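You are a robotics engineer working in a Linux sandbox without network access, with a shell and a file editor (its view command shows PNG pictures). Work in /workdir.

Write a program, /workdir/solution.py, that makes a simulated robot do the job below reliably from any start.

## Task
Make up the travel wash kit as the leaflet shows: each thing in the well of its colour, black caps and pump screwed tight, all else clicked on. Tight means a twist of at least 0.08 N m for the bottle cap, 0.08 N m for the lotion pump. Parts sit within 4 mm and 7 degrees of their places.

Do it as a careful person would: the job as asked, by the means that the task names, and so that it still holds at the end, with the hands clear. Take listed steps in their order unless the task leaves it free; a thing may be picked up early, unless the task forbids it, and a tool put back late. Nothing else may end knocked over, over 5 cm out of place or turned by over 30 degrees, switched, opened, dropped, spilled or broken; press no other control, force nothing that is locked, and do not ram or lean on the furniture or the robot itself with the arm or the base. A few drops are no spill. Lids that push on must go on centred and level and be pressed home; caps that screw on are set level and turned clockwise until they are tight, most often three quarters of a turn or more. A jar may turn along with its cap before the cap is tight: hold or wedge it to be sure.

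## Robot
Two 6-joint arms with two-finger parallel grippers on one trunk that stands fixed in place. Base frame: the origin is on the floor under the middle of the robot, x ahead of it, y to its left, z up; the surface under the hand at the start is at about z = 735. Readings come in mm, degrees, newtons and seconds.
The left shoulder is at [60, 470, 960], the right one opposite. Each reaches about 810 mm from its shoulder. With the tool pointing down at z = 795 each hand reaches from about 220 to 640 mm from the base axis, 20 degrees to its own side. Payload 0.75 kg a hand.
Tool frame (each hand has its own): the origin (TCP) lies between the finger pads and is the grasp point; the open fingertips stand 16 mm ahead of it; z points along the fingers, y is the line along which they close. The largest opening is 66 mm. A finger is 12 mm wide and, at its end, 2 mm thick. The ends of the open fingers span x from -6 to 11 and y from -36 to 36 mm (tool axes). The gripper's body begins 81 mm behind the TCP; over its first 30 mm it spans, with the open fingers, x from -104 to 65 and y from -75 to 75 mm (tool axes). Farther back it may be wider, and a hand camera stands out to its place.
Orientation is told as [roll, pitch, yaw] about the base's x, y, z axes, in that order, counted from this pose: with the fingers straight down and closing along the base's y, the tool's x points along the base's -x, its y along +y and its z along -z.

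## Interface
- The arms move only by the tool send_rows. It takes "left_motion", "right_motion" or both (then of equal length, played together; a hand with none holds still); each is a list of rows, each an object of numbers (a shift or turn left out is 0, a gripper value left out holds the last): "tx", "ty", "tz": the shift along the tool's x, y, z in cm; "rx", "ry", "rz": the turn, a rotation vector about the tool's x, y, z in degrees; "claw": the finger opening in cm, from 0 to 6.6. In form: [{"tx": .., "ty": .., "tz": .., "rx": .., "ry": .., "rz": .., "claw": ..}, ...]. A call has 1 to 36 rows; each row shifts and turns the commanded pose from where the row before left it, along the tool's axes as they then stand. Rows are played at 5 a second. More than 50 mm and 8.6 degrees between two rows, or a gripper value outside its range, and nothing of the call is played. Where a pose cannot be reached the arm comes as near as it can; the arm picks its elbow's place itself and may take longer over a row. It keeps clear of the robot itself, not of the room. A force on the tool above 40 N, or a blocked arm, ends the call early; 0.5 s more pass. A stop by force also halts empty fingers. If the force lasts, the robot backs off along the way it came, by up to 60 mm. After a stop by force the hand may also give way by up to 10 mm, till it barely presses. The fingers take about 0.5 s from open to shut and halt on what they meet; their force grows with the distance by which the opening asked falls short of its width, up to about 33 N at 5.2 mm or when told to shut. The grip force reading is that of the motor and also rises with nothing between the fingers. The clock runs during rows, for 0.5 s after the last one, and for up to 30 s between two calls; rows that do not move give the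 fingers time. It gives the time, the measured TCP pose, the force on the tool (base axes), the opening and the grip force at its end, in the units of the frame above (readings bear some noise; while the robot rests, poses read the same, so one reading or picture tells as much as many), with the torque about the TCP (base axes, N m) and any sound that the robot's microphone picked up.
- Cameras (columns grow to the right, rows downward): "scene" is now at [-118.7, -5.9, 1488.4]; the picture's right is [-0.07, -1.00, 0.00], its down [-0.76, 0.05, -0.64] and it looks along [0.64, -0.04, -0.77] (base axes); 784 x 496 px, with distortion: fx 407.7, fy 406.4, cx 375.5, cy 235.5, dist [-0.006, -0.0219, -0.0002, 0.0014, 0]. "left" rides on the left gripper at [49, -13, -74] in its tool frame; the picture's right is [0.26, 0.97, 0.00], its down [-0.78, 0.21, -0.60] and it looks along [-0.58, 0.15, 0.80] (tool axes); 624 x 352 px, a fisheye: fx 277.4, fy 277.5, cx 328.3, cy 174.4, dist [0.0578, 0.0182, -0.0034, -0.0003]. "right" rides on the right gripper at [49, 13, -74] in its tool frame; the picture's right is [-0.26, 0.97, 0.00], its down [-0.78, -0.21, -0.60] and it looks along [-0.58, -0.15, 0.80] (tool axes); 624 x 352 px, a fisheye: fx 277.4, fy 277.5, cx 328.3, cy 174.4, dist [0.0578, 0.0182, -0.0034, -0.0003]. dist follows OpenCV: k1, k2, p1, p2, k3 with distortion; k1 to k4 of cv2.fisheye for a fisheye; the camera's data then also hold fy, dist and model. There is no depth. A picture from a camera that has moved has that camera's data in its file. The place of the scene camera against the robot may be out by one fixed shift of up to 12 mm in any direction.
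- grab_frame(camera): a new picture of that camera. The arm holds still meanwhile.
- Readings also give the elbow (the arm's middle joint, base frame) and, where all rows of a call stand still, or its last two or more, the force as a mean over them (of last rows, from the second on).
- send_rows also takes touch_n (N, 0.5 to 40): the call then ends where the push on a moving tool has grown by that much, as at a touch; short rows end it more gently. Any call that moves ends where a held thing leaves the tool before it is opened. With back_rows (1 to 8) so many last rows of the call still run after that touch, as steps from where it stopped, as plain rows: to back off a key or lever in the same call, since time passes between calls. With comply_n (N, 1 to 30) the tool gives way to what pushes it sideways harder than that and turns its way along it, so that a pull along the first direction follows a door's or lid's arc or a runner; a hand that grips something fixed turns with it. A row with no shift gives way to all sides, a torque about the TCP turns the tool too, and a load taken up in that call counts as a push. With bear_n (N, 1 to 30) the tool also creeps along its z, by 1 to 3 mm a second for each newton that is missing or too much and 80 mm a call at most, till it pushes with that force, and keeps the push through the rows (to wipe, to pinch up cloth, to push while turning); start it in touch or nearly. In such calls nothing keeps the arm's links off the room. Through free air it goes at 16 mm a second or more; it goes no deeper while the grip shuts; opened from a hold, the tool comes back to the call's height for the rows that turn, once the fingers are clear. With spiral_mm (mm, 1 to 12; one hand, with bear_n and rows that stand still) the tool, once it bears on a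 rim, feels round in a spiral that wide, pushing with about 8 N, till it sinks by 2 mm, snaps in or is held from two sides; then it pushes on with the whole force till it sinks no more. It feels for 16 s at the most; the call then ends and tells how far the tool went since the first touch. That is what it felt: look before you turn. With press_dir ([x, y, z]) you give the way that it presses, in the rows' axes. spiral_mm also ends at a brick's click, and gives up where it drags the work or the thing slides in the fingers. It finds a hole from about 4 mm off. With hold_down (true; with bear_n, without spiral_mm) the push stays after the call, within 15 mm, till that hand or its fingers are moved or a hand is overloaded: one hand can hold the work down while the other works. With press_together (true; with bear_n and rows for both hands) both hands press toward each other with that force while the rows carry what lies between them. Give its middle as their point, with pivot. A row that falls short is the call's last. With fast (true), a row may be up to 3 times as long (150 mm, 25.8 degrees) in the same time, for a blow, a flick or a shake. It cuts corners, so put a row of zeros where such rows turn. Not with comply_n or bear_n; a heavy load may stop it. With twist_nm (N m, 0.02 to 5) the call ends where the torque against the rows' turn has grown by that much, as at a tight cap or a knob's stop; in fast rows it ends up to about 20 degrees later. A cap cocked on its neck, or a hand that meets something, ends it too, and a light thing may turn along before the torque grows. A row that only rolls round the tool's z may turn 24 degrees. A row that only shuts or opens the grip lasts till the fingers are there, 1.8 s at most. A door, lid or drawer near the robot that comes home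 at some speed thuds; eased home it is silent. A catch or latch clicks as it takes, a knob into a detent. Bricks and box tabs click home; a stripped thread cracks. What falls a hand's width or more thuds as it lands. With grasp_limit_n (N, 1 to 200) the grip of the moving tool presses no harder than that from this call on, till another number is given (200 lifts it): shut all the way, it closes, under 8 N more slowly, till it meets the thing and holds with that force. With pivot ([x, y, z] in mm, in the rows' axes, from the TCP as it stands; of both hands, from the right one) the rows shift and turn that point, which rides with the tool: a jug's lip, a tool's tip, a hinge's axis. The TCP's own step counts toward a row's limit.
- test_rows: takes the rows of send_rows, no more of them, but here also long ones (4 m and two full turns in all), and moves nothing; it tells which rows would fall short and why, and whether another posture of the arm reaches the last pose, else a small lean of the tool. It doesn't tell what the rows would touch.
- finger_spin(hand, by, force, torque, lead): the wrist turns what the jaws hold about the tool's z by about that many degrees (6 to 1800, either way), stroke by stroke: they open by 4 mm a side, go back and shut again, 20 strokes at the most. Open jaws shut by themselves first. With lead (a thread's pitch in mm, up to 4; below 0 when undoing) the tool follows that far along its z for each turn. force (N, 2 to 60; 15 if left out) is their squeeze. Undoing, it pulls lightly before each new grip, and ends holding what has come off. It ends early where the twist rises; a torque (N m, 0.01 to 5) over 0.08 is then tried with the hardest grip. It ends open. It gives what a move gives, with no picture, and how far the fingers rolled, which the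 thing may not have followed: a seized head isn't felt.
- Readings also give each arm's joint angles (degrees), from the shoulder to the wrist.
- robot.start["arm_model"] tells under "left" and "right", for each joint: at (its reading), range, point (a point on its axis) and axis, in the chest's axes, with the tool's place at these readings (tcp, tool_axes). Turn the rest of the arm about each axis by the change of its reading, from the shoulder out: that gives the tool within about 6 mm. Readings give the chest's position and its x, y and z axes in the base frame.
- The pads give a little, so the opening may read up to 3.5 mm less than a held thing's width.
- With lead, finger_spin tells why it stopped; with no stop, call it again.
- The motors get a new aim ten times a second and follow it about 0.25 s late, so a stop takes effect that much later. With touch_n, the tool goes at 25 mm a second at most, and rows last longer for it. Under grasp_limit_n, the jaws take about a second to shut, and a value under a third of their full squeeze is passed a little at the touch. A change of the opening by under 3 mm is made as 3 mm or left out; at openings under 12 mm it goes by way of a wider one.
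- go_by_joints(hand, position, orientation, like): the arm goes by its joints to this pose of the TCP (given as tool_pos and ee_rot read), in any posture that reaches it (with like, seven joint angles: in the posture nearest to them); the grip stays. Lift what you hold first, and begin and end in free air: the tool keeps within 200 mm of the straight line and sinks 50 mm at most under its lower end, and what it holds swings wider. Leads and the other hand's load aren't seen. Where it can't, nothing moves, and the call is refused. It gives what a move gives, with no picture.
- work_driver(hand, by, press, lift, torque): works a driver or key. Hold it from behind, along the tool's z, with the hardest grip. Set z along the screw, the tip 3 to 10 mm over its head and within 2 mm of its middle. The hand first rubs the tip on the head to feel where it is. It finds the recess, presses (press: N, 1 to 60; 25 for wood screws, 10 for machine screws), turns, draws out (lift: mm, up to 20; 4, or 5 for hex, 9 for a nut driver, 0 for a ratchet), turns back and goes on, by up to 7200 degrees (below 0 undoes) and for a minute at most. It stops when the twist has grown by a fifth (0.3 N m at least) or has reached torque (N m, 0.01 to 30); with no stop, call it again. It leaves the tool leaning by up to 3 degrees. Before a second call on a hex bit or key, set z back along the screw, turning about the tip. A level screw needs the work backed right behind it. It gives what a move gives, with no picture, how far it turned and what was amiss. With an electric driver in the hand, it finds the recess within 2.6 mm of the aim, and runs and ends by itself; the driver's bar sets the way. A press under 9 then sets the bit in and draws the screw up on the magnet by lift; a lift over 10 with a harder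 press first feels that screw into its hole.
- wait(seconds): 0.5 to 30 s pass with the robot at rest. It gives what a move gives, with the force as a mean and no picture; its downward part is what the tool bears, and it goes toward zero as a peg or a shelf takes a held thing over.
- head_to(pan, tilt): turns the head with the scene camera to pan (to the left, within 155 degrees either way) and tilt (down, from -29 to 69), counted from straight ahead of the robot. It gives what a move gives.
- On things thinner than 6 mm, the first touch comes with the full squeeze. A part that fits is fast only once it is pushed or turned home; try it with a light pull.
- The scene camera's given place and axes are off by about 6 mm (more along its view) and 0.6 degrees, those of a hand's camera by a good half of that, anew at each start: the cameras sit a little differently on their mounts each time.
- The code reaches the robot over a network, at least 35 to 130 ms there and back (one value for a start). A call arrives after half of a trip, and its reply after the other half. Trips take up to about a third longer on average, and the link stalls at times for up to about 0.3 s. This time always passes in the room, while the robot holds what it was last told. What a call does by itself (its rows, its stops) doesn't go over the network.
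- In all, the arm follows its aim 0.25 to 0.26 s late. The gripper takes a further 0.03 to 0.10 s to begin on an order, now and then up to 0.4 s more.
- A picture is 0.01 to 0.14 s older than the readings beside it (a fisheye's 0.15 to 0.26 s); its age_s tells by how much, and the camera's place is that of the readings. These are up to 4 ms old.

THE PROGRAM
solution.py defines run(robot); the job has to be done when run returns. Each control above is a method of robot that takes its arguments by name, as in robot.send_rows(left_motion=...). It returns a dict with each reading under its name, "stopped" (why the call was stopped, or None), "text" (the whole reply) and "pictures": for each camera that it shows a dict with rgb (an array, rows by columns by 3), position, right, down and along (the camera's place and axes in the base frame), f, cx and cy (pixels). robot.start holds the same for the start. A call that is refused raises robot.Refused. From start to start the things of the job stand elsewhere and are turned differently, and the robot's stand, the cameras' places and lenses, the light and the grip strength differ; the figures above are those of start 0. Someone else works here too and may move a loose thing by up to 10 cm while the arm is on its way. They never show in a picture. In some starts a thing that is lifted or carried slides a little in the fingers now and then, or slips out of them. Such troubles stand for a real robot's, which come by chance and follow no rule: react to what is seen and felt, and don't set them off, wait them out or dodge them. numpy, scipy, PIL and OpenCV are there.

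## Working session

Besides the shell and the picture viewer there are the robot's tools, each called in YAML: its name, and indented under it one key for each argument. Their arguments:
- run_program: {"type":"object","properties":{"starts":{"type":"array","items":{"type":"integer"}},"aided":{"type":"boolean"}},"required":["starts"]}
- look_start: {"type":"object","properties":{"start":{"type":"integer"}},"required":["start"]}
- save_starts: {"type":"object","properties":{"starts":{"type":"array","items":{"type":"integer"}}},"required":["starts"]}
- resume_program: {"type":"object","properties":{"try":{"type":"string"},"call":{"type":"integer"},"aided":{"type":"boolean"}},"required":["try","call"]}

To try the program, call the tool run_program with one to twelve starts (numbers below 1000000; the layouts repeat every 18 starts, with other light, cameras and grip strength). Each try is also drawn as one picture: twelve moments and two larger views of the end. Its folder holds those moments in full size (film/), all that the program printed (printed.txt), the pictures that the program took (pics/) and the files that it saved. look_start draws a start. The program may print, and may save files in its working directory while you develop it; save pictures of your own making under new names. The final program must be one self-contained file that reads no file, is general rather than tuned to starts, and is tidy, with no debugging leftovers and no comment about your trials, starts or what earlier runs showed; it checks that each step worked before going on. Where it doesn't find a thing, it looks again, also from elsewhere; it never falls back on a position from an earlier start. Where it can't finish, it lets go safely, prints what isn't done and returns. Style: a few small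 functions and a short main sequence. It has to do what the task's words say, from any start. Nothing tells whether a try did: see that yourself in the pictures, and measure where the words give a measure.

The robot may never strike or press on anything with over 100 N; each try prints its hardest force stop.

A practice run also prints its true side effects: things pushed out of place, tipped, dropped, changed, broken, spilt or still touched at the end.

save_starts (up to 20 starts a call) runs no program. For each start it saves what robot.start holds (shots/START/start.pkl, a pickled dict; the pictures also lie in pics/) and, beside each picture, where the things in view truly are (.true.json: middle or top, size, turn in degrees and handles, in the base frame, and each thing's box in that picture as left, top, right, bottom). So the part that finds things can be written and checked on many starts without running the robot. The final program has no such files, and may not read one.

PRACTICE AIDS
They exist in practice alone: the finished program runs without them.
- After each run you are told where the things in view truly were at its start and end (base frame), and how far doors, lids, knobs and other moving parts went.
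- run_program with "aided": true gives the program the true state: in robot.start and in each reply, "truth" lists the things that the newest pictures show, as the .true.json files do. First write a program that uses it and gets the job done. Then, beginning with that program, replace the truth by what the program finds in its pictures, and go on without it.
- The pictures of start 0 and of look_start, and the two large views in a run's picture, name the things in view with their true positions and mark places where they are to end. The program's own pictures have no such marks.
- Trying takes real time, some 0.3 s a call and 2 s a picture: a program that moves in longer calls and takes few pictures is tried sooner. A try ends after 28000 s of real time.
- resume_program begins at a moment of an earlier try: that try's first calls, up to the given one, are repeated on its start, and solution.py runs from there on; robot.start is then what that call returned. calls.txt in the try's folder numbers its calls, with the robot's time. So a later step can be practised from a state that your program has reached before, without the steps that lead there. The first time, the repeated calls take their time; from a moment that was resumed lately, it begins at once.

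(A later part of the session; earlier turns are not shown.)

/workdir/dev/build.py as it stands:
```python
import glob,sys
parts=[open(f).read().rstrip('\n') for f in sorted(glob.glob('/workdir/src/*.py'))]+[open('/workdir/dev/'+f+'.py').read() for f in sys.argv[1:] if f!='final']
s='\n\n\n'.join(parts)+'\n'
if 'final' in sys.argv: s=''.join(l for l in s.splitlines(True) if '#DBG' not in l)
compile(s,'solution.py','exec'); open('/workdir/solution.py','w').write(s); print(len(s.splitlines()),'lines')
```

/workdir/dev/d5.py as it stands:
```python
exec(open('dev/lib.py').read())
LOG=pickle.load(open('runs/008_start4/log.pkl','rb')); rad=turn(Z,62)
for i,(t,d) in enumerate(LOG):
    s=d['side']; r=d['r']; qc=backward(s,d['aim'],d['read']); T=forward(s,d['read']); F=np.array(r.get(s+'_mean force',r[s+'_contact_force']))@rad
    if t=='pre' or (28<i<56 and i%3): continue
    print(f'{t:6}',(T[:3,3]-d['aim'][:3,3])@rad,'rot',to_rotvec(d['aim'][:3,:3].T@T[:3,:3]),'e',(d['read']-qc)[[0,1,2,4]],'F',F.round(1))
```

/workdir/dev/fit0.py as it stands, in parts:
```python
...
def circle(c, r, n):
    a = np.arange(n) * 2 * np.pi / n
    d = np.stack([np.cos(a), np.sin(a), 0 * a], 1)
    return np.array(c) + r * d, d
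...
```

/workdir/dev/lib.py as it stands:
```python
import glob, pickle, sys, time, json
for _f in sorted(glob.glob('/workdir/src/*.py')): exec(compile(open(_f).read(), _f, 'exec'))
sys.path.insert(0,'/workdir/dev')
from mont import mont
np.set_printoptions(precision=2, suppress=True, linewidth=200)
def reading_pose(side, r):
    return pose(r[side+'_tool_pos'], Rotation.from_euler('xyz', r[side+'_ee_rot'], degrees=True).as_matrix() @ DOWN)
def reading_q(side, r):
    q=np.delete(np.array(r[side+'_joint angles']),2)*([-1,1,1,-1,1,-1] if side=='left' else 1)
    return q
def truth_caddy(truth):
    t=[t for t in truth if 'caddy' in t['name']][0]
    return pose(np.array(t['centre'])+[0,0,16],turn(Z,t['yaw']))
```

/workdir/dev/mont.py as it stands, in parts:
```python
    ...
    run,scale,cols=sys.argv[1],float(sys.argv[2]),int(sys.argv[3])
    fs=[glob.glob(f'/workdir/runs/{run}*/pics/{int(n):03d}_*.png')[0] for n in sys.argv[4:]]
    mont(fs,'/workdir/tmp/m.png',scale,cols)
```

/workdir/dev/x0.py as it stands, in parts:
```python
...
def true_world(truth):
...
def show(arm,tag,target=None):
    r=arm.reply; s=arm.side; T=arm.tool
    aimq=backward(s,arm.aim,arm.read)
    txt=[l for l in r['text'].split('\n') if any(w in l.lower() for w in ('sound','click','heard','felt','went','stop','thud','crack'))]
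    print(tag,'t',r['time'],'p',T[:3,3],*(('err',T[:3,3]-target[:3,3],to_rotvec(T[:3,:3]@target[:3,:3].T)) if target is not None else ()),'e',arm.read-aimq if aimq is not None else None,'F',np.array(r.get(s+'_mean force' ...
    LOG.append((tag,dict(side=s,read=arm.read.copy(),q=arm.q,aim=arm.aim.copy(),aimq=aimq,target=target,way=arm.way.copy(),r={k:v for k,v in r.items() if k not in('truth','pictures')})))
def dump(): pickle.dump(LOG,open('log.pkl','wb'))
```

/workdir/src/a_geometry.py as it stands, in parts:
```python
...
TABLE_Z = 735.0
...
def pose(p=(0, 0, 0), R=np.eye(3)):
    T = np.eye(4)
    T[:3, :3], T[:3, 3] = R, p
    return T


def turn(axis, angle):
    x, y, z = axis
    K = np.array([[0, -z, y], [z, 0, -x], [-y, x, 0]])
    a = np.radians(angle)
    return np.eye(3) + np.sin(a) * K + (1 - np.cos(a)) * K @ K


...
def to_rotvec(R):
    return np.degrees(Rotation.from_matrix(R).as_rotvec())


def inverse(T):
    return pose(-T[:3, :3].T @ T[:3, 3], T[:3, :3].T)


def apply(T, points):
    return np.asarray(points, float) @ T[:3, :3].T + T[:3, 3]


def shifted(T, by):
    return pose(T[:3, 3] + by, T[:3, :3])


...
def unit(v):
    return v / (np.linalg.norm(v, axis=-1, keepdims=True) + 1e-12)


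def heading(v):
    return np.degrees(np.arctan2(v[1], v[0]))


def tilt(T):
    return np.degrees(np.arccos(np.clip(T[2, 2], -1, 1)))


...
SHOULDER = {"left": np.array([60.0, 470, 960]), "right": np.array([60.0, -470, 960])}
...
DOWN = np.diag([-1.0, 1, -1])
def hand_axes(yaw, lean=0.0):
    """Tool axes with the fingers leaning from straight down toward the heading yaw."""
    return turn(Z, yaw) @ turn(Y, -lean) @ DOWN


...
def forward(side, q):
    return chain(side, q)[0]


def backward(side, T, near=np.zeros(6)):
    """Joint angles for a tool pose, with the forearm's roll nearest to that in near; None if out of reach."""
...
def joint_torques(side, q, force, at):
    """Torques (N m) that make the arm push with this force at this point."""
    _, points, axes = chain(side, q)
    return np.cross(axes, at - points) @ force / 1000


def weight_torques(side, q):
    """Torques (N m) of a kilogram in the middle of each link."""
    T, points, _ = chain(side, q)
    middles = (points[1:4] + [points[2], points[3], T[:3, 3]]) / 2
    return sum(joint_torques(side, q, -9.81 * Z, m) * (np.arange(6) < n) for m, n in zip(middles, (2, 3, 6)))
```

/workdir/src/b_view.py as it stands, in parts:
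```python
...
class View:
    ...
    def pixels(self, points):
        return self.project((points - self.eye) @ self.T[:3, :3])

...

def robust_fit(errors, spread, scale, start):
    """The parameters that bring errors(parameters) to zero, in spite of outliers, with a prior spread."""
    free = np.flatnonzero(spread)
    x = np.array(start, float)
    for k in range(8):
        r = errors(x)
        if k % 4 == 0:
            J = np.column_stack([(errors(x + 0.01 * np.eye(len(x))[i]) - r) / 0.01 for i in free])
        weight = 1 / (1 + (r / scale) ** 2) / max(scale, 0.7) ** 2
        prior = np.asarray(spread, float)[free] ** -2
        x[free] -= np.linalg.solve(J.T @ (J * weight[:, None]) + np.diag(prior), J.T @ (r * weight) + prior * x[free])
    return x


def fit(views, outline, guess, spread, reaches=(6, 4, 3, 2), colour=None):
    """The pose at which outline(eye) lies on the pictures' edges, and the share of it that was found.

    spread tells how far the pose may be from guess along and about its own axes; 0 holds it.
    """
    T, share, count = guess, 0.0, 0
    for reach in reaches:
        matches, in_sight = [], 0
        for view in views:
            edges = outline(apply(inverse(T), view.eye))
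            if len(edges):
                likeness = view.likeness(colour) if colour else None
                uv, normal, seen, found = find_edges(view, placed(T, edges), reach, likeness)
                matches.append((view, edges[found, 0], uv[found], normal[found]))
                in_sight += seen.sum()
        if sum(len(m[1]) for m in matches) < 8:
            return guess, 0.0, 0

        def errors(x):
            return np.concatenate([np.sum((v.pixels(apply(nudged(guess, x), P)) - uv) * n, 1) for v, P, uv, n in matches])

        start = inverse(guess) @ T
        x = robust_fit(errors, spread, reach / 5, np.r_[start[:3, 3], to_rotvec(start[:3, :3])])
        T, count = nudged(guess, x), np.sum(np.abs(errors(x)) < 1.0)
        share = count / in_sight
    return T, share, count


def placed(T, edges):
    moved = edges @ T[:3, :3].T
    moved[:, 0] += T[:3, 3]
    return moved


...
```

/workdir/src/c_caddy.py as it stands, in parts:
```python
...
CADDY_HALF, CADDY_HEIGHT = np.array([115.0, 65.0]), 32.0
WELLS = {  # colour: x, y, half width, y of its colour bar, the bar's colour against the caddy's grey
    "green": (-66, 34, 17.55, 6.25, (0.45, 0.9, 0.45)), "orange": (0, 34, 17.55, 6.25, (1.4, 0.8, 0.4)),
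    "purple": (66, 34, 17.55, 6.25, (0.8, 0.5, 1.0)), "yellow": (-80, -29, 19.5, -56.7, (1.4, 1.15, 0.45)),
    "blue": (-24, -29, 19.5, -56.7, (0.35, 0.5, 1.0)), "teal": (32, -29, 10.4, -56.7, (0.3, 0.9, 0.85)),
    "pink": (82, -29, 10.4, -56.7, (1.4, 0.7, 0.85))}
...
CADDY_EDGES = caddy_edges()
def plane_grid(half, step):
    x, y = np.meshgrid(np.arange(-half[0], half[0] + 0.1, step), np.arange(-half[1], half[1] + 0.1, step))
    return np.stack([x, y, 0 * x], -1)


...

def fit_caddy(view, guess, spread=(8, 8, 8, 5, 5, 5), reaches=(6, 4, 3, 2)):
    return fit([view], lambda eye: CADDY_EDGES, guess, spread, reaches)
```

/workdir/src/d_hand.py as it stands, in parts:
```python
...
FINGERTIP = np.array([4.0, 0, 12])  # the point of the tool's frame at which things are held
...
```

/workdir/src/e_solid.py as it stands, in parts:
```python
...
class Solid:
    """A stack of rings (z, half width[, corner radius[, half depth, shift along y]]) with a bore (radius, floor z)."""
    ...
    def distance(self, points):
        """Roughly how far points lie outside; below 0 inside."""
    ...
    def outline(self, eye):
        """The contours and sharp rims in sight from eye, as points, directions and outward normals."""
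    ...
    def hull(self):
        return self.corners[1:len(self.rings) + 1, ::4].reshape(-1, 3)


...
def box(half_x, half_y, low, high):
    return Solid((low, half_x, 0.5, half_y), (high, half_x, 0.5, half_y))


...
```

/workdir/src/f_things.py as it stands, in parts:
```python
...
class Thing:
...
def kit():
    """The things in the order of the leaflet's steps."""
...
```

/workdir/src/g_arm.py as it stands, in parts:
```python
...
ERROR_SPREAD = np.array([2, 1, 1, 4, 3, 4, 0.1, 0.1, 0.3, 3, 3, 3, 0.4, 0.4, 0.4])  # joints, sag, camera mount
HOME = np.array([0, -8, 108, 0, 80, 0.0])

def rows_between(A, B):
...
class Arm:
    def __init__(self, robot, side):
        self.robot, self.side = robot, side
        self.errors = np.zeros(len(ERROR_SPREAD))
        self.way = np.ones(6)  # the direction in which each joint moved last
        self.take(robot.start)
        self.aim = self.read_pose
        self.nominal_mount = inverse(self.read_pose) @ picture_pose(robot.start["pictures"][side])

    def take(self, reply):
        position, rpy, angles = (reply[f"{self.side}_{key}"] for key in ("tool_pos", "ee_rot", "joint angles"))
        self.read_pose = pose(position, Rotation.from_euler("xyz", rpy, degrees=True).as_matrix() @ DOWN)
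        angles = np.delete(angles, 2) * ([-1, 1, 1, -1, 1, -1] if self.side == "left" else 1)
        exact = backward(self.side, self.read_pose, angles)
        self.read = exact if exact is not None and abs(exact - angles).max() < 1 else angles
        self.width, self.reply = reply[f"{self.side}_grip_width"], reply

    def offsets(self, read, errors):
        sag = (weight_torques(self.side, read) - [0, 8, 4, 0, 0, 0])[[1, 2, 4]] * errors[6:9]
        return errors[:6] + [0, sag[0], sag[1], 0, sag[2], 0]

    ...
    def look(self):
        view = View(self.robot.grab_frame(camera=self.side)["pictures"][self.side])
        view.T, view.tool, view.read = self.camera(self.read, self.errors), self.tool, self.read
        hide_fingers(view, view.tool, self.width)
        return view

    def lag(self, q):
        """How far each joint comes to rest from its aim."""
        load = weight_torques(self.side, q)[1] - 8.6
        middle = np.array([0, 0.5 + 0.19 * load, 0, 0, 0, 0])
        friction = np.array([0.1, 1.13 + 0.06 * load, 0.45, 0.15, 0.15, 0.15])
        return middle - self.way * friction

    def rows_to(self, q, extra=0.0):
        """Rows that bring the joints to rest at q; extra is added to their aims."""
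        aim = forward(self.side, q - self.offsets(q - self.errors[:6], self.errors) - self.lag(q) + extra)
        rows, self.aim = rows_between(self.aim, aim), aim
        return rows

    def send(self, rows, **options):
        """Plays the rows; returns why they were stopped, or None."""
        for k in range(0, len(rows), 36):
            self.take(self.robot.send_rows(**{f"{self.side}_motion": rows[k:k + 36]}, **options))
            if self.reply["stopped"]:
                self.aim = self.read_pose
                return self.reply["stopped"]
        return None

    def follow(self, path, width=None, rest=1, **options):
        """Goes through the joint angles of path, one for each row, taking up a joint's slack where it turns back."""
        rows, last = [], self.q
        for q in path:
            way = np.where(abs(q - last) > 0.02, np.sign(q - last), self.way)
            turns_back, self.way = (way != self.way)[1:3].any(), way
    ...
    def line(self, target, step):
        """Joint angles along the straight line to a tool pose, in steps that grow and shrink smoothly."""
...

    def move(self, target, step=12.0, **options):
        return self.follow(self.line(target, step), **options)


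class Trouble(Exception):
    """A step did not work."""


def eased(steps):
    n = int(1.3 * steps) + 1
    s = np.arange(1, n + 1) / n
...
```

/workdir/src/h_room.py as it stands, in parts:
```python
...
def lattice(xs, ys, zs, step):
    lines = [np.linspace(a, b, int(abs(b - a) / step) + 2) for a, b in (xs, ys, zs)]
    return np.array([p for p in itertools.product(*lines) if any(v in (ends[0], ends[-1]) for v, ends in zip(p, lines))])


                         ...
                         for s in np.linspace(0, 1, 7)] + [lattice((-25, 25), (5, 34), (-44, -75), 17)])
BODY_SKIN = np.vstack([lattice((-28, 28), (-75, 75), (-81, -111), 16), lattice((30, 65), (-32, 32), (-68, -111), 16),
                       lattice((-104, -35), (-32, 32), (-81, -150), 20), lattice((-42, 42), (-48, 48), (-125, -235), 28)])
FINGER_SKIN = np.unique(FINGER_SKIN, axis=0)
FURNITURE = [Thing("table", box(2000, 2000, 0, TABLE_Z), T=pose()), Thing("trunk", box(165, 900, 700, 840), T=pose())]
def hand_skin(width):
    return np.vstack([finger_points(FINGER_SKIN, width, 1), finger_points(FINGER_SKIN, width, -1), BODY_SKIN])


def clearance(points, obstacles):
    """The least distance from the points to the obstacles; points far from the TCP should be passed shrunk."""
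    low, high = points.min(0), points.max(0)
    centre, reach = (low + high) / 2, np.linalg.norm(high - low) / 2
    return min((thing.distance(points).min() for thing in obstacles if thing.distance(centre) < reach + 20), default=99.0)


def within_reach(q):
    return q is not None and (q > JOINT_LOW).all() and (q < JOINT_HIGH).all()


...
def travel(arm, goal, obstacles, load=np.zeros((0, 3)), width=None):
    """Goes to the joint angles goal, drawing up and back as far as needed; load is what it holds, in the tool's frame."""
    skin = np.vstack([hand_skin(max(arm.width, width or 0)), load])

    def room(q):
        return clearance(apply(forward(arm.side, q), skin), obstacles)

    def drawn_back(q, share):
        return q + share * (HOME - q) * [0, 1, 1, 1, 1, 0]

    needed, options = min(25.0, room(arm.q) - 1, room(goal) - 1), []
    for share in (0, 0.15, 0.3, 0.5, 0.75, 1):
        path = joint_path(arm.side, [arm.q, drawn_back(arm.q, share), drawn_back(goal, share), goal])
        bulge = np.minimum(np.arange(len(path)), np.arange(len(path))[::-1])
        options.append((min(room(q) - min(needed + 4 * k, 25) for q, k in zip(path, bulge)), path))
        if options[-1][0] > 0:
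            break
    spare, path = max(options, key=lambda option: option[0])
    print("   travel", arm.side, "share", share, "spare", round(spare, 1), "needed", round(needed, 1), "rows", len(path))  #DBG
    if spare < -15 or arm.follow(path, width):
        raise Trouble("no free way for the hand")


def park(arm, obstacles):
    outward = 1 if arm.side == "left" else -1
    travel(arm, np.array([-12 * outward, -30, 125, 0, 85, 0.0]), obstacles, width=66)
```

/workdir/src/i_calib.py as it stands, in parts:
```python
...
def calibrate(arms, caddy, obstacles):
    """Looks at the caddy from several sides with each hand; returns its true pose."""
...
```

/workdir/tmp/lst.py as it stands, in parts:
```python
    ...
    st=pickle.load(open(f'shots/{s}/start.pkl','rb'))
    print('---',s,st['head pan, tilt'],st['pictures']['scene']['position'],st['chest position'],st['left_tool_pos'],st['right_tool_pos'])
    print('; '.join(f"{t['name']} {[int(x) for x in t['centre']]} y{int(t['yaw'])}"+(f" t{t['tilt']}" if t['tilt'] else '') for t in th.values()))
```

```bash
cd /workdir; sed -i 's/008_start4/009_start4/' dev/d5.py; python3 dev/d5.py
```

```text
down   [-2.12 -1.26 -3.2 ] rot [0.14 0.6  0.27] e [-0.05  0.1   0.28  0.17] F [ 3.8 -0.1  3.5]
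down   [-2.53 -1.14 -5.2 ] rot [0.09 0.8  0.18] e [-0.05  0.28  0.3   0.18] F [-0.2  0.6  3.3]
down   [-2.08 -1.13 -4.  ] rot [0.09 0.7  0.18] e [-0.05  0.22  0.18  0.25] F [ 1.2 -0.1  4.4]
down   [-2.17 -1.17 -3.7 ] rot [0.09 0.7  0.18] e [-0.05  0.18  0.19  0.28] F [ 1.2 -0.8  4.4]
down   [-1.82 -0.99 -3.6 ] rot [0.09 0.7  0.18] e [-0.03  0.24  0.06  0.35] F [1.9 0.3 2.9]
down   [-1.55 -0.85 -4.6 ] rot [0.09 0.7  0.18] e [-0.02  0.38  0.03  0.25] F [1.9 0.  5. ]
down   [-1.24 -0.79 -4.4 ] rot [0.09 0.7  0.18] e [-0.01  0.42 -0.1   0.32] F [ 1.6 -1.2  3.7]
down   [-1.42 -0.89 -4.1 ] rot [0.09 0.7  0.18] e [-0.02  0.36 -0.05  0.34] F [ 3.3 -0.2  3.3]
down   [-1.11 -0.83 -4.3 ] rot [0.14 0.7  0.27] e [ 0.    0.44 -0.14  0.34] F [ 1.  -1.   4.9]
down   [-0.93 -0.74 -4.  ] rot [0.14 0.7  0.27] e [ 0.02  0.45 -0.22  0.41] F [ 3.  -1.1  4.7]
down   [-1.21 -0.43 -4.2 ] rot [0.14 0.6  0.27] e [0.04 0.36 0.   0.17] F [ 4.8 -0.4  4.1]
down   [-1.96 -0.5  -4.3 ] rot [0.09 0.7  0.18] e [0.02 0.28 0.15 0.22] F [ 4.4 -0.2  4.4]
down   [-2.05 -0.54 -3.6 ] rot [0.09 0.7  0.18] e [0.02 0.2  0.14 0.3 ] F [4.5 0.2 3.4]
down   [-2.28 -0.55 -4.2 ] rot [0.09 0.8  0.18] e [0.02 0.26 0.13 0.35] F [-0.1 -0.6  4.4]
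down   [-1.92 -0.36 -4.2 ] rot [0.05 0.7  0.09] e [0.02 0.29 0.11 0.26] F [0.7 0.2 3.9]
down   [-1.79 -0.4  -4.7 ] rot [0.05 0.8  0.09] e [ 0.02  0.4  -0.03  0.38] F [ 0.1 -1.   4.6]
down   [-1.52 -0.49 -3.6 ] rot [0.05 0.7  0.09] e [ 0.01  0.32 -0.07  0.41] F [0.5 0.1 3.9]
down   [-1.16 -0.52 -3.7 ] rot [0.09 0.5  0.18] e [0.01 0.3  0.05 0.11] F [4.4 0.2 4.7]
down   [-1.02 -0.56 -3.3 ] rot [0.09 0.5  0.18] e [ 0.    0.29 -0.02  0.18] F [2.7 0.7 3.4]
down   [-1.16 -0.52 -3.4 ] rot [0.09 0.6  0.18] e [ 0.02  0.32 -0.09  0.31] F [3.3 0.3 4.3]
down   [-2.41 -0.51 -4.3 ] rot [0.09 0.6  0.18] e [ 0.01  0.16  0.4  -0.01] F [ 5.1 -0.   4.2]
down   [-2.55 -0.47 -4.8 ] rot [0.09 0.8  0.18] e [0.03 0.27 0.24 0.23] F [ 0.9 -0.1  3.4]
still  [-2.55 -0.47 -4.8 ] rot [0.09 0.8  0.18] e [0.03 0.27 0.24 0.23] F [ 0.1 -0.3  3.8]
still  [-2.55 -0.47 -4.8 ] rot [0.09 0.8  0.18] e [0.03 0.27 0.24 0.23] F [ 0.1 -0.3  3.8]
still  [-2.55 -0.47 -4.8 ] rot [0.09 0.8  0.18] e [0.03 0.27 0.24 0.23] F [ 0.3 -0.1  3.9]
down   [-1.06 -0.92 -5.2 ] rot [-0.01  0.8   0.18] e [-0.05  0.58 -0.25  0.45] F [ 6.1 -0.5  4.6]
down   [-0.66 -0.82 -2.7 ] rot [0.09 0.6  0.18] e [-0.02  0.35 -0.29  0.49] F [3.1 0.3 5.2]
down   [-1.61 -0.31 -3.1 ] rot [0.09 0.6  0.18] e [0.04 0.2  0.08 0.27] F [5.  0.2 4.9]
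down   [-1.74 -0.72 -4.9 ] rot [0.09 0.8  0.18] e [ 0.01  0.42 -0.02  0.34] F [-1.7  0.1  3.4]
down   [-1.24 -0.79 -4.  ] rot [0.09 0.6  0.18] e [-0.02  0.35 -0.02  0.22] F [ 3.8 -1.4  4.3]
down   [-1.61 -0.53 -4.7 ] rot [0.09 0.8  0.18] e [ 0.03  0.43 -0.09  0.39] F [ 1.2 -0.4  4.2]
down   [-0.8  -0.56 -3.3 ] rot [0.09 0.6  0.18] e [ 0.01  0.38 -0.22  0.39] F [ 4.5 -0.6  4.1]
still  [-2.23 -0.64 -4.4 ] rot [0.09 0.7  0.18] e [0.01 0.25 0.22 0.18] F [ 4.6 -0.1  4.3]
slant  [ -4.42   1.09 -25.12] rot [-0.41  2.6   0.19] e [ 0.14  2.42 -0.04  0.23] F [15.  -0.7 -1.2]
slant  [ -4.19   1.17 -24.62] rot [-0.41  2.6   0.19] e [ 0.15  2.43 -0.15  0.33] F [15.3 -0.2 -1.3]
slant  [ -3.87   1.3  -23.63] rot [-0.41  2.6   0.19] e [ 0.17  2.41 -0.32  0.51] F [15.4 -0.5 -1.7]
slant  [ -4.85   1.32 -25.03] rot [-0.41  2.7   0.19] e [ 0.17  2.4  -0.04  0.34] F [15.7  0.1 -2.1]
slant  [ -4.89   1.26 -25.04] rot [-0.41  2.6   0.19] e [0.16 2.36 0.08 0.17] F [15.1 -0.1 -2.3]
slant  [ -4.75   1.3  -24.94] rot [-0.41  2.6   0.19] e [0.16 2.38 0.01 0.21] F [16.6  0.5 -1.5]
slant  [ -4.34   1.48 -23.95] rot [-0.41  2.6   0.19] e [ 0.19  2.38 -0.18  0.41] F [11.5  0.1 -1.4]
slant  [ -4.21   1.97 -23.76] rot [-0.31  2.5   0.19] e [ 0.28  2.33 -0.1   0.23] F [14.6 -0.3 -1.5]
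slant  [ -3.84   1.79 -23.46] rot [-0.31  2.4   0.19] e [ 0.25  2.34 -0.14  0.17] F [15.5  0.5 -1. ]
slant  [ -3.71   2.05 -23.07] rot [-0.31  2.4   0.19] e [ 0.28  2.33 -0.22  0.25] F [14.  -0.1 -0.8]
slant  [ -3.26   2.14 -22.17] rot [-0.31  2.3   0.19] e [ 0.29  2.3  -0.31  0.27] F [14.2  0.1 -0.5]
slant  [ -4.15   2.2  -23.08] rot [-0.31  2.5   0.19] e [ 0.3   2.31 -0.2   0.34] F [14.3 -0.7 -1.9]
slant  [ -4.87   2.58 -24.08] rot [-0.31  2.6   0.19] e [ 0.35  2.31 -0.02  0.25] F [15.1 -1.1 -2.2]
slant  [ -4.51   2.84 -23.29] rot [-0.31  2.6   0.19] e [ 0.38  2.31 -0.19  0.41] F [15.1 -0.6 -1.9]
slant  [ -4.17   2.31 -22.  ] rot [-0.31  2.5   0.19] e [ 0.32  2.22 -0.26  0.48] F [ 9.3  0.3 -2.5]
slant  [ -3.66   1.64 -21.5 ] rot [-0.41  2.5   0.19] e [ 0.21  2.3  -0.5   0.7 ] F [14.9 -0.6 -1.7]
slant  [ -3.84   1.85 -21.51] rot [-0.31  2.4   0.19] e [ 0.26  2.22 -0.31  0.46] F [14.2 -0.9 -1.4]
slant  [ -4.55   2.   -22.71] rot [-0.41  2.5   0.19] e [ 0.24  2.26 -0.17  0.39] F [13.2 -0.2 -1. ]
slant  [ -4.64   2.26 -22.52] rot [-0.41  2.4   0.19] e [ 0.26  2.19 -0.04  0.24] F [14.8  0.1 -0.7]
slant  [ -4.26   1.63 -22.02] rot [-0.41  2.4   0.19] e [ 0.19  2.22 -0.21  0.38] F [14.3  0.7 -1.7]
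slant  [ -5.2    2.   -22.83] rot [-0.41  2.4   0.19] e [0.23 2.13 0.13 0.13] F [15.  -0.1 -2. ]
slant  [ -4.6    1.38 -22.63] rot [-0.41  2.4   0.19] e [ 0.16  2.24 -0.09  0.26] F [13.7  0.5 -0.9]
still  [ -4.6    1.38 -22.63] rot [-0.41  2.4   0.19] e [ 0.16  2.24 -0.09  0.26] F [14.  -0.4 -1.5]
still  [ -4.69   1.34 -22.63] rot [-0.41  2.4   0.19] e [ 0.16  2.22 -0.07  0.25] F [14.  -0.  -1.6]
still  [ -4.69   1.34 -22.63] rot [-0.41  2.4   0.19] e [ 0.16  2.22 -0.07  0.25] F [13.7 -0.1 -1.7]
slant3 [ -4.69   1.78 -23.73] rot [-0.41  2.5   0.19] e [0.21 2.22 0.08 0.2 ] F [14.2  0.1 -0.9]
slant3 [ -5.54   0.88 -24.24] rot [-0.41  2.6   0.19] e [0.11 2.18 0.24 0.19] F [15.2  0.7 -0.9]
slant3 [ -4.5    1.32 -22.56] rot [-0.31  2.5   0.19] e [ 0.2   2.18 -0.08  0.37] F [14.7  0.6 -0.7]
slant3 [ -3.16   2.05 -20.28] rot [-0.31  2.3   0.19] e [ 0.28  2.16 -0.44  0.55] F [13.3 -0.2  0.1]
slant3 [ -3.63   2.14 -20.4 ] rot [-0.35  2.3   0.1 ] e [ 0.27  2.1  -0.31  0.49] F [13.5  0.5 -1.1]
slant3 [ -3.85   2.82 -20.01] rot [-0.31  2.3   0.19] e [ 0.36  2.03 -0.26  0.47] F [12.7  0.6 -1.3]
slant3 [ -4.44   2.07 -20.33] rot [-0.41  2.3   0.19] e [ 0.24  1.99 -0.11  0.41] F [14.   0.3 -0.7]
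slant3 [ -4.39   2.67 -19.75] rot [-0.41  2.3   0.19] e [ 0.31  1.96 -0.17  0.49] F [13.3 -0.2 -1. ]
slant3 [ -3.7    2.48 -18.66] rot [-0.31  2.1   0.19] e [ 0.31  1.91 -0.23  0.38] F [12.3 -0.1 -0.9]
slant3 [ -3.58   3.8  -17.78] rot [-0.31  2.    0.19] e [ 0.46  1.81 -0.2   0.32] F [12.6  0.5 -0.4]
slant3 [ -3.18   3.11 -16.6 ] rot [-0.35  2.    0.1 ] e [ 0.37  1.79 -0.41  0.58] F [10.6  0.4 -1. ]
slant3 [ -3.85   3.78 -16.71] rot [-0.35  2.    0.1 ] e [ 0.44  1.69 -0.2   0.46] F [12.4 -0.5 -0.1]
still  [ -3.85   3.78 -16.71] rot [-0.35  2.    0.1 ] e [ 0.44  1.69 -0.2   0.46] F [11.8 -0.1 -0.5]
still  [ -3.85   3.78 -16.71] rot [-0.35  2.    0.1 ] e [ 0.44  1.69 -0.2   0.46] F [11.6 -0.  -0.2]
still  [ -3.85   3.78 -16.81] rot [-0.35  2.    0.1 ] e [ 0.44  1.7  -0.2   0.44] F [11.5 -0.  -0.4]
```

```bash
cd /workdir
python3 - <<'EOF'
p='/workdir/src/g_arm.py'; s=open(p).read()
a=s.index("    def lag(self"); b=s.index("    def send(self")
s=s[:a]+'''    def lag(self, q):
        """How far each joint comes to rest from its aim."""
        weight = weight_torques(self.side, q)
        return [0, 0.13, 0.055, 0, 0, 0] * weight + [0, 0, 0, 0, 0.28, 0] - self.way * (FRICTION + [0, 0.06 * weight[1], 0, 0, 0, 0])

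    def aim_for(self, q):
        """The pose to command so that the joints come to rest at q and the fingertips push with self.push."""
        torques = joint_torques(self.side, q, self.push, apply(forward(self.side, q), FINGERTIP))
        aim = forward(self.side, q - self.offsets(q - self.errors[:6], self.errors) - self.lag(q) + GIVE * torques)
        return shifted(aim, -self.drift)

    def rows_to(self, q):
        rows = rows_between(self.aim, self.aim_for(q))
        self.aim = self.aim_for(q)
        return rows

    def anchor(self):
        """Commands the aim outright; rows only ever change it, and stops and seeking lose track of it."""
        like = backward(self.side, self.aim, self.read)
        rpy = Rotation.from_matrix(self.aim[:3, :3] @ DOWN).as_euler("xyz", degrees=True)
        try:
            self.take(self.robot.go_by_joints(hand=self.side, position=self.aim[:3, 3].tolist(), orientation=rpy.tolist(),
                                              like=np.insert(like * self.signs, 2, 0).tolist()))
        except self.robot.Refused as refusal:
            print(refusal)

'''+s[b:]
s=s.replace('''        self.take(robot.start)
        self.aim''','''        self.signs = np.array([-1, 1, 1, -1, 1, -1]) if side == "left" else np.ones(6)
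        self.drift, self.push = np.zeros(3), np.zeros(3)
        self.take(robot.start)
        self.aim''').replace('''np.delete(angles, 2) * ([-1, 1, 1, -1, 1, -1] if self.side == "left" else 1)''','np.delete(angles, 2) * self.signs')
s=s.replace('''HOME = np''','''FRICTION = np.array([0.15, 0.41, 0.38, 0.15, 0.13, 0.15])  # degrees by which a joint trails
GIVE = np.array([0.3, 0.57, 0.3, 0.5, 0.5, 1.0])  # degrees for each N m
HOME = np''')
s=s.replace('''    def move(self, target, step=12.0, **options):
        return self.follow(self.line(target, step), **options)
''','''    def move(self, target, step=12.0, **options):
        return self.follow(self.line(target, step), **options)

    def glide(self, target, step=5.0, **options):
        """Moves through free air, and learns from what it misses the target by."""
        if self.move(target, step, **options):
            raise Trouble("the hand met something")
        self.drift = np.clip(self.drift + 0.7 * (self.tool[:3, 3] - target[:3, 3]), -6, 6)
        print("      glide miss", self.tool[:3, 3] - target[:3, 3], "drift", self.drift, self.way)  #DBG
''')
open(p,'w').write(s)
p='/workdir/src/h_room.py'; s=open(p).read()
s=s.replace('''    if spare < -15 or arm.follow(path, width):
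        raise Trouble("no free way for the hand")
''','''    arm.drift = np.zeros(3)
    if spare < -15 or arm.follow(path, width, rest=0):
        raise Trouble("no free way for the hand")
    arm.anchor()
''').replace('''    """The least distance from the points to the obstacles; points far from the TCP should be passed shrunk."""
''','')
s=s.replace('''lattice((-28, 28), (-75, 75), (-81, -111), 16), lattice((30, 65), (-32, 32), (-68, -111), 16),
                       lattice((-104, -35), (-32, 32), (-81, -150), 20), lattice((-42, 42), (-48, 48), (-125, -235), 28)''','''lattice((-30, 30), (-78, 78), (-77, -111), 16), lattice((30, 69), (-34, 34), (-64, -111), 16),
                       lattice((-108, -35), (-34, 34), (-77, -150), 20), lattice((-44, 44), (-50, 50), (-125, -235), 28)''')
open(p,'w').write(s)
p='/workdir/src/b_view.py'; s=open(p).read()
s=s.replace("reaches=(6, 4, 3, 2), colour=None):","reaches=(6, 4, 3, 2), colour=None, blockers=()):")
s=s.replace('''            edges = outline(apply(inverse(T), view.eye))
''','''            edges = outline(apply(inverse(T), view.eye))
            edges = edges[unblocked(view, apply(T, edges[:, 0]), blockers)]
''')
s=s.replace('''def robust_fit(''','''def unblocked(view, points, blockers):
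    """Which of the points no other thing hides."""
    rays = points[:, None] + unit(view.eye - points)[:, None] * np.arange(1, 100, 4)[:, None]
    free = np.ones(len(points), bool)
    for thing in blockers:
        if len(points) and thing.distance(rays[::9, ::3]).min() < 25:
            free &= thing.distance(rays).min(1) > 1.5
    return free


def robust_fit(''')
open(p,'w').write(s)
p='/workdir/src/c_caddy.py'; s=open(p).read()
s=s.replace('''reaches=(6, 4, 3, 2)):
    return fit([view], lambda eye: CADDY_EDGES, guess, spread, reaches)''','''reaches=(6, 4, 3, 2), blockers=()):
    return fit([view], lambda eye: CADDY_EDGES, guess, spread, reaches, blockers=blockers)''')
open(p,'w').write(s)
EOF
cat > src/j_plan.py <<'EOF'
# ---------------------------------------------------------------- choosing grips

LEANS = (0, 10, 20, 28, 36, 44, 52)
LYING_LEANS = (40, 50, 60, 70, 80, -40, -50, -60)


@dataclass(eq=False)
class Grip:
    arm: Arm
    lean: float  # of the fingers against the thing's axis; below 0 with the camera on top
    face: float = 0.0  # which way round the thing's axis the fingers point

    def hand(self, thing):
        """The tool's pose in the thing's frame."""
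        R = hand_axes(self.face, self.lean)
        height = thing.grip_from + 4.9 * abs(R[2, 0]) + 5.3 * abs(R[2, 2])
        return pose(height * Z - R @ FINGERTIP, R)


def opening(thing):
    return thing.width + 15


def backed(tool, by):
    return tool @ pose(-by * Z)


def spun(T, angle):
    return T @ pose(R=turn(Z, angle))


def posture_cost(side, tools):
    """How awkward the arm's postures are at these tool poses; inf if it can't work there."""
    cost, q = 0.0, np.zeros(6)
    for tool in tools:
        q = backward(side, tool, q)
        if not within_reach(q) or abs(q[4]) < 11:
            return np.inf
        cost = max(cost, (max(0, 58 - q[2]) / 14) ** 2 + (max(0, 26 - abs(q[4])) / 8) ** 2 + (q[3] / 90) ** 2 + (q[5] / 140) ** 2)
    return cost


def room_cost(tools, width, obstacles):
    skin = hand_skin(width)
    room = min(clearance(apply(tool, skin) + 6 * Z, obstacles) for tool in tools)
    return 12 * np.exp(-room / 5) if room > 2 else np.inf


def best_turn(thing, grip, T, rise, obstacles):
    """The cost of the grip at the thing's pose T and above it, and the best of the poses that are alike to T."""
    options = []
    for angle in range(0, 360, thing.symmetry or 12):
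        tool = spun(T, angle) @ grip.hand(thing)
        tools = [tool, shifted(tool, rise * Z), backed(tool, 30), backed(tool, 60)]
        options.append((posture_cost(grip.arm.side, tools), angle, tools))
    best = (np.inf, T)
    for cost, angle, tools in sorted(options, key=lambda option: option[:2]):
        if cost < best[0] - 0.3:
            best = min(best, (cost + room_cost(tools, opening(thing), obstacles), spun(T, angle)), key=lambda b: b[0])
    return best


def grip_costs(thing, grips, T, rise, obstacles):
    found = {grip: best_turn(thing, grip, T, rise, obstacles) for grip in grips}
    return {grip: option for grip, option in found.items() if option[0] < np.inf}


def cheapest(takes, puts):
    """The grip that suits both ends best: cost, grip, the thing's pose to take it by, its pose when put."""
    options = [(takes[g][0] + puts[g][0] + (g.lean / 32) ** 2, g, takes[g][1], puts[g][1]) for g in takes if g in puts]
    return min(options, key=lambda option: option[0], default=(np.inf, None, None, None))


def free_spots(obstacles, n=7):
    """Places on the table, some way apart, with the most room round them."""
    grid = plane_grid((170, 330), 10).reshape(-1, 3) + [430, 0, TABLE_Z + 12]
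    room = np.min([thing.distance(grid + 0 * Z) for thing in obstacles if thing.name != "table"], axis=0)
    room, spots = np.minimum(room, 70) - 0.03 * np.linalg.norm(grid[:, :2] - [370, 0], axis=1), []
    while len(spots) < n and room.max() > 20:
        spots.append(grid[room.argmax()] - 12 * Z)
        room[np.linalg.norm(grid - spots[-1], axis=1) < 80] = 0
    return spots


def plan_carry(bench, thing):
    """The next carry toward the thing's seat: grip, its pose to take it by, where it goes, whether that is the seat."""
    obstacles = bench.obstacles(thing)
    grips = [Grip(arm, lean, face) for arm in bench.arms for lean in {*LEANS, *(LYING_LEANS if tilt(thing.T) > 45 else ())}
             for face in ((0, 90) if thing.symmetry else (0,))]
    takes = grip_costs(thing, grips, thing.T, 50, obstacles)
    puts = grip_costs(thing, grips, bench.seat(thing), bench.entry(thing) + 30, obstacles)
    best = (*cheapest(takes, puts), True)
    if best[0] > 7 and thing.shape.low == 0:
        for spot, yaw in itertools.product(free_spots(obstacles), range(0, thing.symmetry or 1, 20)):
            rests = grip_costs(thing, {*takes, *puts}, pose(spot, turn(Z, yaw)), 50, obstacles)
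            first, second = cheapest(takes, rests), cheapest(rests, puts)
            best = min(best, (first[0] + second[0] + 2, *first[1:], False), key=lambda option: option[0])
    if best[0] == np.inf:
        raise Trouble("no grip reaches both it and its place")
    print("  plan", thing.name, round(best[0], 1), best[1].arm.side, best[1].lean, best[1].face, round(heading(best[2][:3, 0])), round(heading(best[3][:3, 0])), best[3][:3, 3], best[4])  #DBG
    return best[1:]
EOF
cat > src/k_bench.py <<'EOF'
# ---------------------------------------------------------------- what is where

class Bench:
    def __init__(self, robot):
        self.robot = robot
        self.arms = [Arm(robot, side) for side in ("left", "right")]
        self.caddy = Thing("caddy", box(*CADDY_HALF, -CADDY_HEIGHT, 0))
        self.things, self.fixtures = kit(), []

    def obstacles(self, *but):
        return [t for t in [*FURNITURE, self.caddy, *self.fixtures, *self.things] if t.T is not None and t not in but]

    def blockers(self, *but):
        return self.obstacles(*FURNITURE, *self.fixtures, *but)

    def seat(self, thing):
        if thing.base:
            return thing.base.T @ pose(thing.level * Z)
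        return self.caddy.T @ pose([*WELLS[thing.colour][:2], thing.level])

    def entry(self, thing):
        """How far above its seat the thing meets what is there."""
        seat = self.seat(thing)[:3, 3]
        tops = [apply(t.T, t.shape.high * Z) for t in self.things if t.done]
        return max([self.caddy.T[2, 3]] + [top[2] for top in tops if np.linalg.norm(top[:2] - seat[:2]) < 15]) - seat[2] - thing.shape.low

    def see_caddy(self, view):
        """Brings the caddy, and all that is in it, to where the picture shows it."""
        T, share, count = fit_caddy(view, self.caddy.T, (4, 4, 2, 0.5, 0.5, 2), (10, 6, 4, 3, 2), self.blockers(self.caddy))
        step = T @ inverse(self.caddy.T)
        print("      caddy", T[:3, 3] - self.caddy.T[:3, 3], to_rotvec(step[:3, :3]), round(share, 2), count)  #DBG
        if share < 0.7 or count < 60:
            return False
        for thing in [self.caddy] + [t for t in self.things if t.done]:
            thing.T = step @ thing.T
        return True

    def see(self, thing, views, spread, reaches=(6, 4, 3, 2), guess=None):
        guess = thing.T if guess is None else guess
        T, share, count = fit(views, thing.shape.outline, guess, spread, reaches, None, self.blockers(thing))
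        print("      see", thing.name, T[:3, 3] - guess[:3, 3], to_rotvec(T[:3, :3] @ guess[:3, :3].T), round(share, 2), count)  #DBG
        draw(views[-1], thing, T)  #DBG
        if share > 0.55 and count > 15:
            thing.T = T
        return share > 0.55 and count > 15
EOF
cat >> dev/x0.py <<'EOF'
NPIC=[0]
def draw(view,thing,T):
    E=placed(T,thing.shape.outline(apply(inverse(T),view.eye))); im=cv2.resize(np.clip((view.rgb[...,::-1]/255)**.75*255,0,255).astype(np.uint8),None,fx=2,fy=2,interpolation=cv2.INTER_CUBIC)
    uv=view.pixels(E[:,0])*2+.5
    for u in uv: cv2.circle(im,(int(u[0]*16),int(u[1]*16)),10,(255,0,0),-1,cv2.LINE_AA,4)
    c=np.clip(uv.mean(0),[250,220],[998,484]).astype(int) if len(uv) else np.array([624,352])
    im=im[c[1]-220:c[1]+220,c[0]-250:c[0]+250][::-1,::-1].copy(); cv2.putText(im,f'{NPIC[0]} {thing.name}',(4,16),0,.55,(0,255,255),1)
    cv2.imwrite(f'o{NPIC[0]:03d}.jpg',im); print('      #o',NPIC[0],end=' '); NPIC[0]+=1
class Counted:
    def __init__(s,robot,n=0): s.robot=robot; s.start=robot.start; s.Refused=robot.Refused; s.n=n; s.truth=None
    def __getattr__(s,k):
        f=getattr(s.robot,k)
        def g(**kw):
            s.n+=1; r=f(**kw); s.truth=r.get('truth',s.truth)
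            if k!='grab_frame':
                for l in r['text'].split('\n'):
                    if not any(l.startswith(w) for w in ('left_','right_','time','chest','head pan','Truly','truly')) and l.strip(): print('      TEXT',s.n,l[:260])
            return r
        return g
def save(bench,tag):
    st=dict(n=bench.robot.n,arms=[{k:v for k,v in a.__dict__.items() if k not in('robot','reply')} for a in bench.arms],things=[{k:v for k,v in t.__dict__.items() if k in('T','done')} for t in [bench.caddy]+bench.things],fix=[(t.name,t.shape.rings,t.T) for t in bench.fixtures])
    pickle.dump(st,open(f'ck{bench.robot.n}.pkl','wb')); print('CHECKPOINT',bench.robot.n,tag,'t',bench.arms[0].reply['time'],bench.arms[1].reply['time'])
def load(robot,path):
    st=pickle.load(open('/workdir/runs/'+path+'.pkl','rb')); b=Bench.__new__(Bench); b.robot=Counted(robot,st['n']); b.arms=[]
    for d in st['arms']:
        a=Arm.__new__(Arm); a.__dict__.update(d); a.robot=b.robot; a.reply=robot.start; b.arms.append(a)
    b.caddy=Thing("caddy", box(*CADDY_HALF, -CADDY_HEIGHT, 0)); b.things=kit(); b.fixtures=[Thing(n,Solid(*r),T=T) for n,r,T in st['fix']]
    for t,d in zip([b.caddy]+b.things,st['things']): t.__dict__.update(d)
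    return b
def aided_start(robot):
    b=Bench(Counted(robot)); b.things,b.caddy,leaflet=true_world(robot.start['truth']); b.fixtures=[leaflet]
    for a in b.arms: park(a,b.obstacles())
    C=calibrate(b.arms,b.caddy.T,b.obstacles()); D=C@inverse(b.caddy.T)
    for t in b.obstacles(*FURNITURE): t.T=D@t.T
    return b
def tell(b,name):
    b.robot.grab_frame(camera='scene'); print('   TRUTH',[(t['name'],t['centre'],t['yaw'],t['tilt']) for t in b.robot.truth if name in t['name'] or 'caddy' in t['name']])
EOF
cat > src/l_skills.py <<'EOF'
# ---------------------------------------------------------------- taking and putting

def lying_spread(thing, along, about):
    """Spreads for a fit of a thing on the table, which stays as level as it is."""
    if tilt(thing.T) > 45:
        return (along, along, along, about, about, 0)
    return (along, along, along, 0.3, 0.3, about * bool(thing.symmetry))


def slant(arm, tool, height):
    """A pose above tool, a little farther out and aside, so that all joints come down with their slack taken up."""
    out = unit((tool[:3, 3] - SHOULDER[arm.side]) * [1, 1, 0])
    return shifted(tool, height * (Z + 0.12 * out + 0.12 * np.cross(Z, out)))


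def take(bench, thing, grip, T):
    """Grips the thing and lifts it; returns its pose in the tool's frame."""
    arm, hand = grip.arm, grip.hand(thing)
    thing.T = T
    travel(arm, backward(arm.side, backed(T @ hand, 60)), bench.obstacles(), width=opening(thing))
    views = [arm.look()]
    if not bench.see(thing, views, lying_spread(thing, 4, 5), (14, 10, 8, 6, 4, 3, 2)):
        raise Trouble("it is not where it was")
    for back in (28, 10):
        arm.glide(backed(thing.T @ hand, back), 7)
        views.append(arm.look())
        if not bench.see(thing, views, lying_spread(thing, 4, 5)):
            raise Trouble("it is not where it was")
    arm.glide(thing.T @ hand, 4)
    arm.send([{"claw": 0.0}, {}, {}, {}], grasp_limit_n=200)
    show(arm, "   gripped", thing.T @ hand)  #DBG
    if abs(arm.width - thing.width + 1.5) > 4:
        raise Trouble("the fingers closed on nothing")
    held = inverse(arm.tool) @ thing.T
    arm.move(shifted(arm.tool, 50 * Z), 10, rest=2)
    return see_held(bench, thing, arm, held, arm.look())


def see_held(bench, thing, arm, held, view):
    thing.T = arm.tool @ held
    if not bench.see(thing, [view], (1, 1, 1, 1.5, 1.5, 1.5 * bool(thing.symmetry))):
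        raise Trouble("it slipped in the fingers")
    return inverse(arm.tool) @ thing.T


def bring(bench, thing, arm, held, goal):
    """Carries the held thing to just above its seat; returns the tool's pose with the thing home."""
    spin = heading((inverse(bench.seat(thing)) @ goal)[:3, 0])
    entry = bench.entry(thing)

    def home():
        return spun(bench.seat(thing), spin) @ inverse(held)

    travel(arm, backward(arm.side, slant(arm, shifted(home(), entry * Z), 34)), bench.obstacles(thing), apply(held, thing.shape.hull()))
    for height in (18, 7, 1):
        view = arm.look()
        held = see_held(bench, thing, arm, held, view)
        bench.see_caddy(view)
        if thing.base:
            bench.see(thing.base, [view], (1, 1, 0.3, 0.5, 0.5, 0.5 * bool(thing.base.symmetry)))
        arm.glide(slant(arm, shifted(home(), entry * Z), height), 4)
    return home(), held
EOF
cat > dev/x4.py <<'EOF'
def run(robot):
    b=aided_start(robot)
    try:
      for th in b.things[:3]:
        save(b,th.name)
        while True:
            t0=time.time(); grip,T,goal,final=plan_carry(b,th); a=grip.arm; print('plan time',time.time()-t0)
            for o in b.arms:
                if o is not a and abs(o.read[1]+30)>3: park(o,b.obstacles())
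            held=take(b,th,grip,T)
            if final: break
            tool=goal@inverse(held); travel(a,backward(a.side,shifted(tool,30*Z)),b.obstacles(th),apply(held,th.shape.hull()))
            a.glide(shifted(tool,12*Z)); a.move(shifted(tool,-2*Z),3); show(a,'put',tool); th.T=a.tool@held
            a.send([{'claw':opening(th)/10},{},{}]); a.move(backed(a.tool,60))
        home,held=bring(b,th,a,held,goal); save(b,'hover'); e=b.entry(th)
        for h in (e-3,e-8,e-16,4,0,-4):
            T=shifted(home,h*Z); a.move(T,3); show(a,f'down {h:.0f}',T)
        see_held(b,th,a,held,a.look())
        a.send([{'claw':opening(th)/10},{},{}]); show(a,'open',T); a.move(backed(a.tool,60),rest=2); th.done=True
        v=a.look(); b.see_caddy(v); b.see(th,[v],(2,2,4,2,2,2)); print('in caddy',(inverse(b.caddy.T)@th.T)[:3,3]); tell(b,th.name)
      save(b,'end')
    finally: dump()
EOF
python3 dev/build.py x0 x4
```

```text
1097 lines
```

run_program:
  starts: [0]
  aided: true

```text
start 0: the program ran to its end; ended at 238 s after 165 calls; force stops 0; side effects: none; picture: runs/010_start0/film.png
truly, at the start (base frame, mm): wash kit caddy middle [459.0, -71.0, 751.0], turned -89.0 degrees; shampoo bottle middle [376.0, 338.0, 774.0], turned 157.0 degrees; conditioner bottle middle [396.0, 172.0, 774.0], turned -65.0 degrees; lotion bottle middle [341.0, -44.0, 774.0], turned -143.0 degrees; day cream pot middle [336.0, -131.0, 750.0], turned 9.0 degrees; night cream pot middle [274.0, -157.0, 750.0], turned 88.0 degrees; toothbrush handle middle [251.0, -304.0, 770.0], turned -58.0 degrees; lip balm middle [265.0, -1.0, 766.0], turned 93.0 degrees; bottle nozzle middle [348.0, 114.0, 743.0], turned -118.0 degrees; bottle cap middle [531.0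, 309.0, 747.0], turned 20.0 degrees; bottle nozzle middle [411.0, 96.0, 743.0], turned 122.0 degrees; bottle cap middle [335.0, 167.0, 747.0], turned -128.0 degrees; pot lid middle [296.0, 273.0, 740.0], turned 49.0 degrees; pot lid middle [575.0, 207.0, 740.0], turned 82.0 degrees; lotion pump middle [298.0, -332.0, 750.0], turned -87.0 degrees; pump cover middle [404.0, -314.0, 747.0], turned -77.0 degrees
truly, at the end (base frame, mm): wash kit caddy middle [459.0, -71.0, 751.0], turned -89.0 degrees; shampoo bottle middle [492.0, -5.0, 780.0], turned 91.0 degrees; conditioner bottle middle [493.0, -70.0, 780.0], turned -88.0 degrees; lotion bottle middle [495.0, -137.0, 780.0], turned -88.0 degrees; day cream pot middle [336.0, -131.0, 750.0], turned 9.0 degrees; night cream pot middle [274.0, -157.0, 750.0], turned 88.0 degrees; toothbrush handle middle [251.0, -304.0, 770.0], turned -58.0 degrees; lip balm middle [265.0, -1.0, 766.0], turned 93.0 degrees; bottle nozzle middle [348.0, 114.0, 743.0], turned -118.0 degrees; bottle cap middle [531.0, 309.0, 747.0], turned 20.0 degrees; bottle nozzle middle [411.0, 96.0, 743.0], turned 122.0 degrees; bottle cap middle [335.0, 167.0, 747.0], turned -128.0 degrees; pot lid middle [296.0, 273.0, 740.0], turned 49.0 degrees; pot lid middle [575.0, 207.0, 740.0], turned 82.0 degrees; lotion pump middle [298.0, -332.0, 750.0], turned -87.0 degrees; pump cover middle [404.0, -314.0, 747.0], turned -77.0 degrees
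 154 right joints allow a turn about the tool's z of: [230.0, -120.0]
      glide miss [-0.56 -0.5  -1.91] drift [-0.09 -0.4  -2.45] [-1.  1.  1.  1. -1.  1.]
CHECKPOINT 154 hover t 159.2 225.3
      TEXT 155 right joints allow a turn about the tool's z of: [230.0, -120.0]
down 25 t 226.3 p [ 499.52 -134.25  824.36] err [-1.03 -0.83 -0.4 ] [-0.15  0.36 -0.03] e [ 0.08  0.47  0.17  0.25  0.34 -0.22] F [-7.4 -5.1  2.1] M [-0.1   0.19  0.  ] w 33.3 32.9 
      TEXT 156 right joints allow a turn about the tool's z of: [230.0, -120.0]
down 20 t 227.7 p [ 500.43 -133.45  821.29] err [-0.12 -0.03  1.53] [ 0.06  0.17 -0.13] e [ 0.07  0.39 -0.06  0.31  0.37 -0.14] F [-0.7  0.3  3. ] M [-0.15  0.25  0.04] w 33.3 32.9 
      TEXT 157 right joints allow a turn about the tool's z of: [230.0, -120.0]
down 12 t 229.4 p [ 500.85 -133.65  813.88] err [ 0.3  -0.23  2.12] [ 0.06  0.17 -0.13] e [ 0.03  0.4  -0.2   0.31  0.5  -0.18] F [2.3 1.8 4.1] M [-0.13  0.32 -0.01] w 33.3 33.2 
      TEXT 158 right joints allow a turn about the tool's z of: [230.0, -120.0]
down 4 t 231.3 p [ 500.77 -133.24  805.48] err [0.22 0.18 1.58] [ 0.06  0.18 -0.34] e [-0.23  0.49 -0.26  0.31  0.48  0.06] F [2.7 2.1 4.2] M [-0.16  0.33 -0.01] w 33.3 32.7 
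      TEXT 159 right joints allow a turn about the tool's z of: [230.0, -120.0]
down 0 t 232.6 p [ 500.37 -133.43  801.16] err [-0.18 -0.01  1.26] [-0.15  0.16  0.06] e [-0.16  0.52 -0.24  0.13  0.55  0.09] F [-6.4 -4.1  3.7] M [ 0.04  0.13 -0.04] w 33.3 33.1 
      TEXT 160 right joints allow a turn about the tool's z of: [230.0, -120.0]
down -4 t 234.0 p [ 500.57 -133.33  800.57] err [0.02 0.09 4.66] [-0.14  0.06  0.16] e [-0.14  0.21 -0.33  0.07  0.86  0.03] F [ 1.2 -0.2  6.5] M [-0.19  0.4  -0.04] w 33.3 32.6 
      see lotion bottle [0.44 0.33 0.19] [ 0.32 -0.4  -0.81] 0.79 99
      #o 29       TEXT 162 right joints allow a turn about the tool's z of: [230.0, -120.0]
open t 235.7 p [ 499.97 -133.63  800.54] err [-0.58 -0.21  4.64] [-0.25  0.25  0.16] e [-0.14  0.23 -0.38  0.1   1.1   0.03] F [-9.33 -6.91 -0.63] M [ 0.14 -0.27  0.02] w 49.4 0.2 
      TEXT 163 right joints allow a turn about the tool's z of: [230.0, -120.0]
      caddy [-0.12  0.12  0.15] [-0.07 -0.08 -0.01] 1.0 204
      see lotion bottle [-0.35 -1.49 -1.1 ] [-1.01  0.34  1.86] 0.94 165
      #o 30 in caddy [ 67.22  34.02 -28.24]
   TRUTH [('wash kit caddy', [459.0, -71.0, 751.0], -89.0, 0), ('lotion bottle', [495.0, -137.0, 780.0], -88.0, 0)]
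CHECKPOINT 165 end t 159.2 238.3
```

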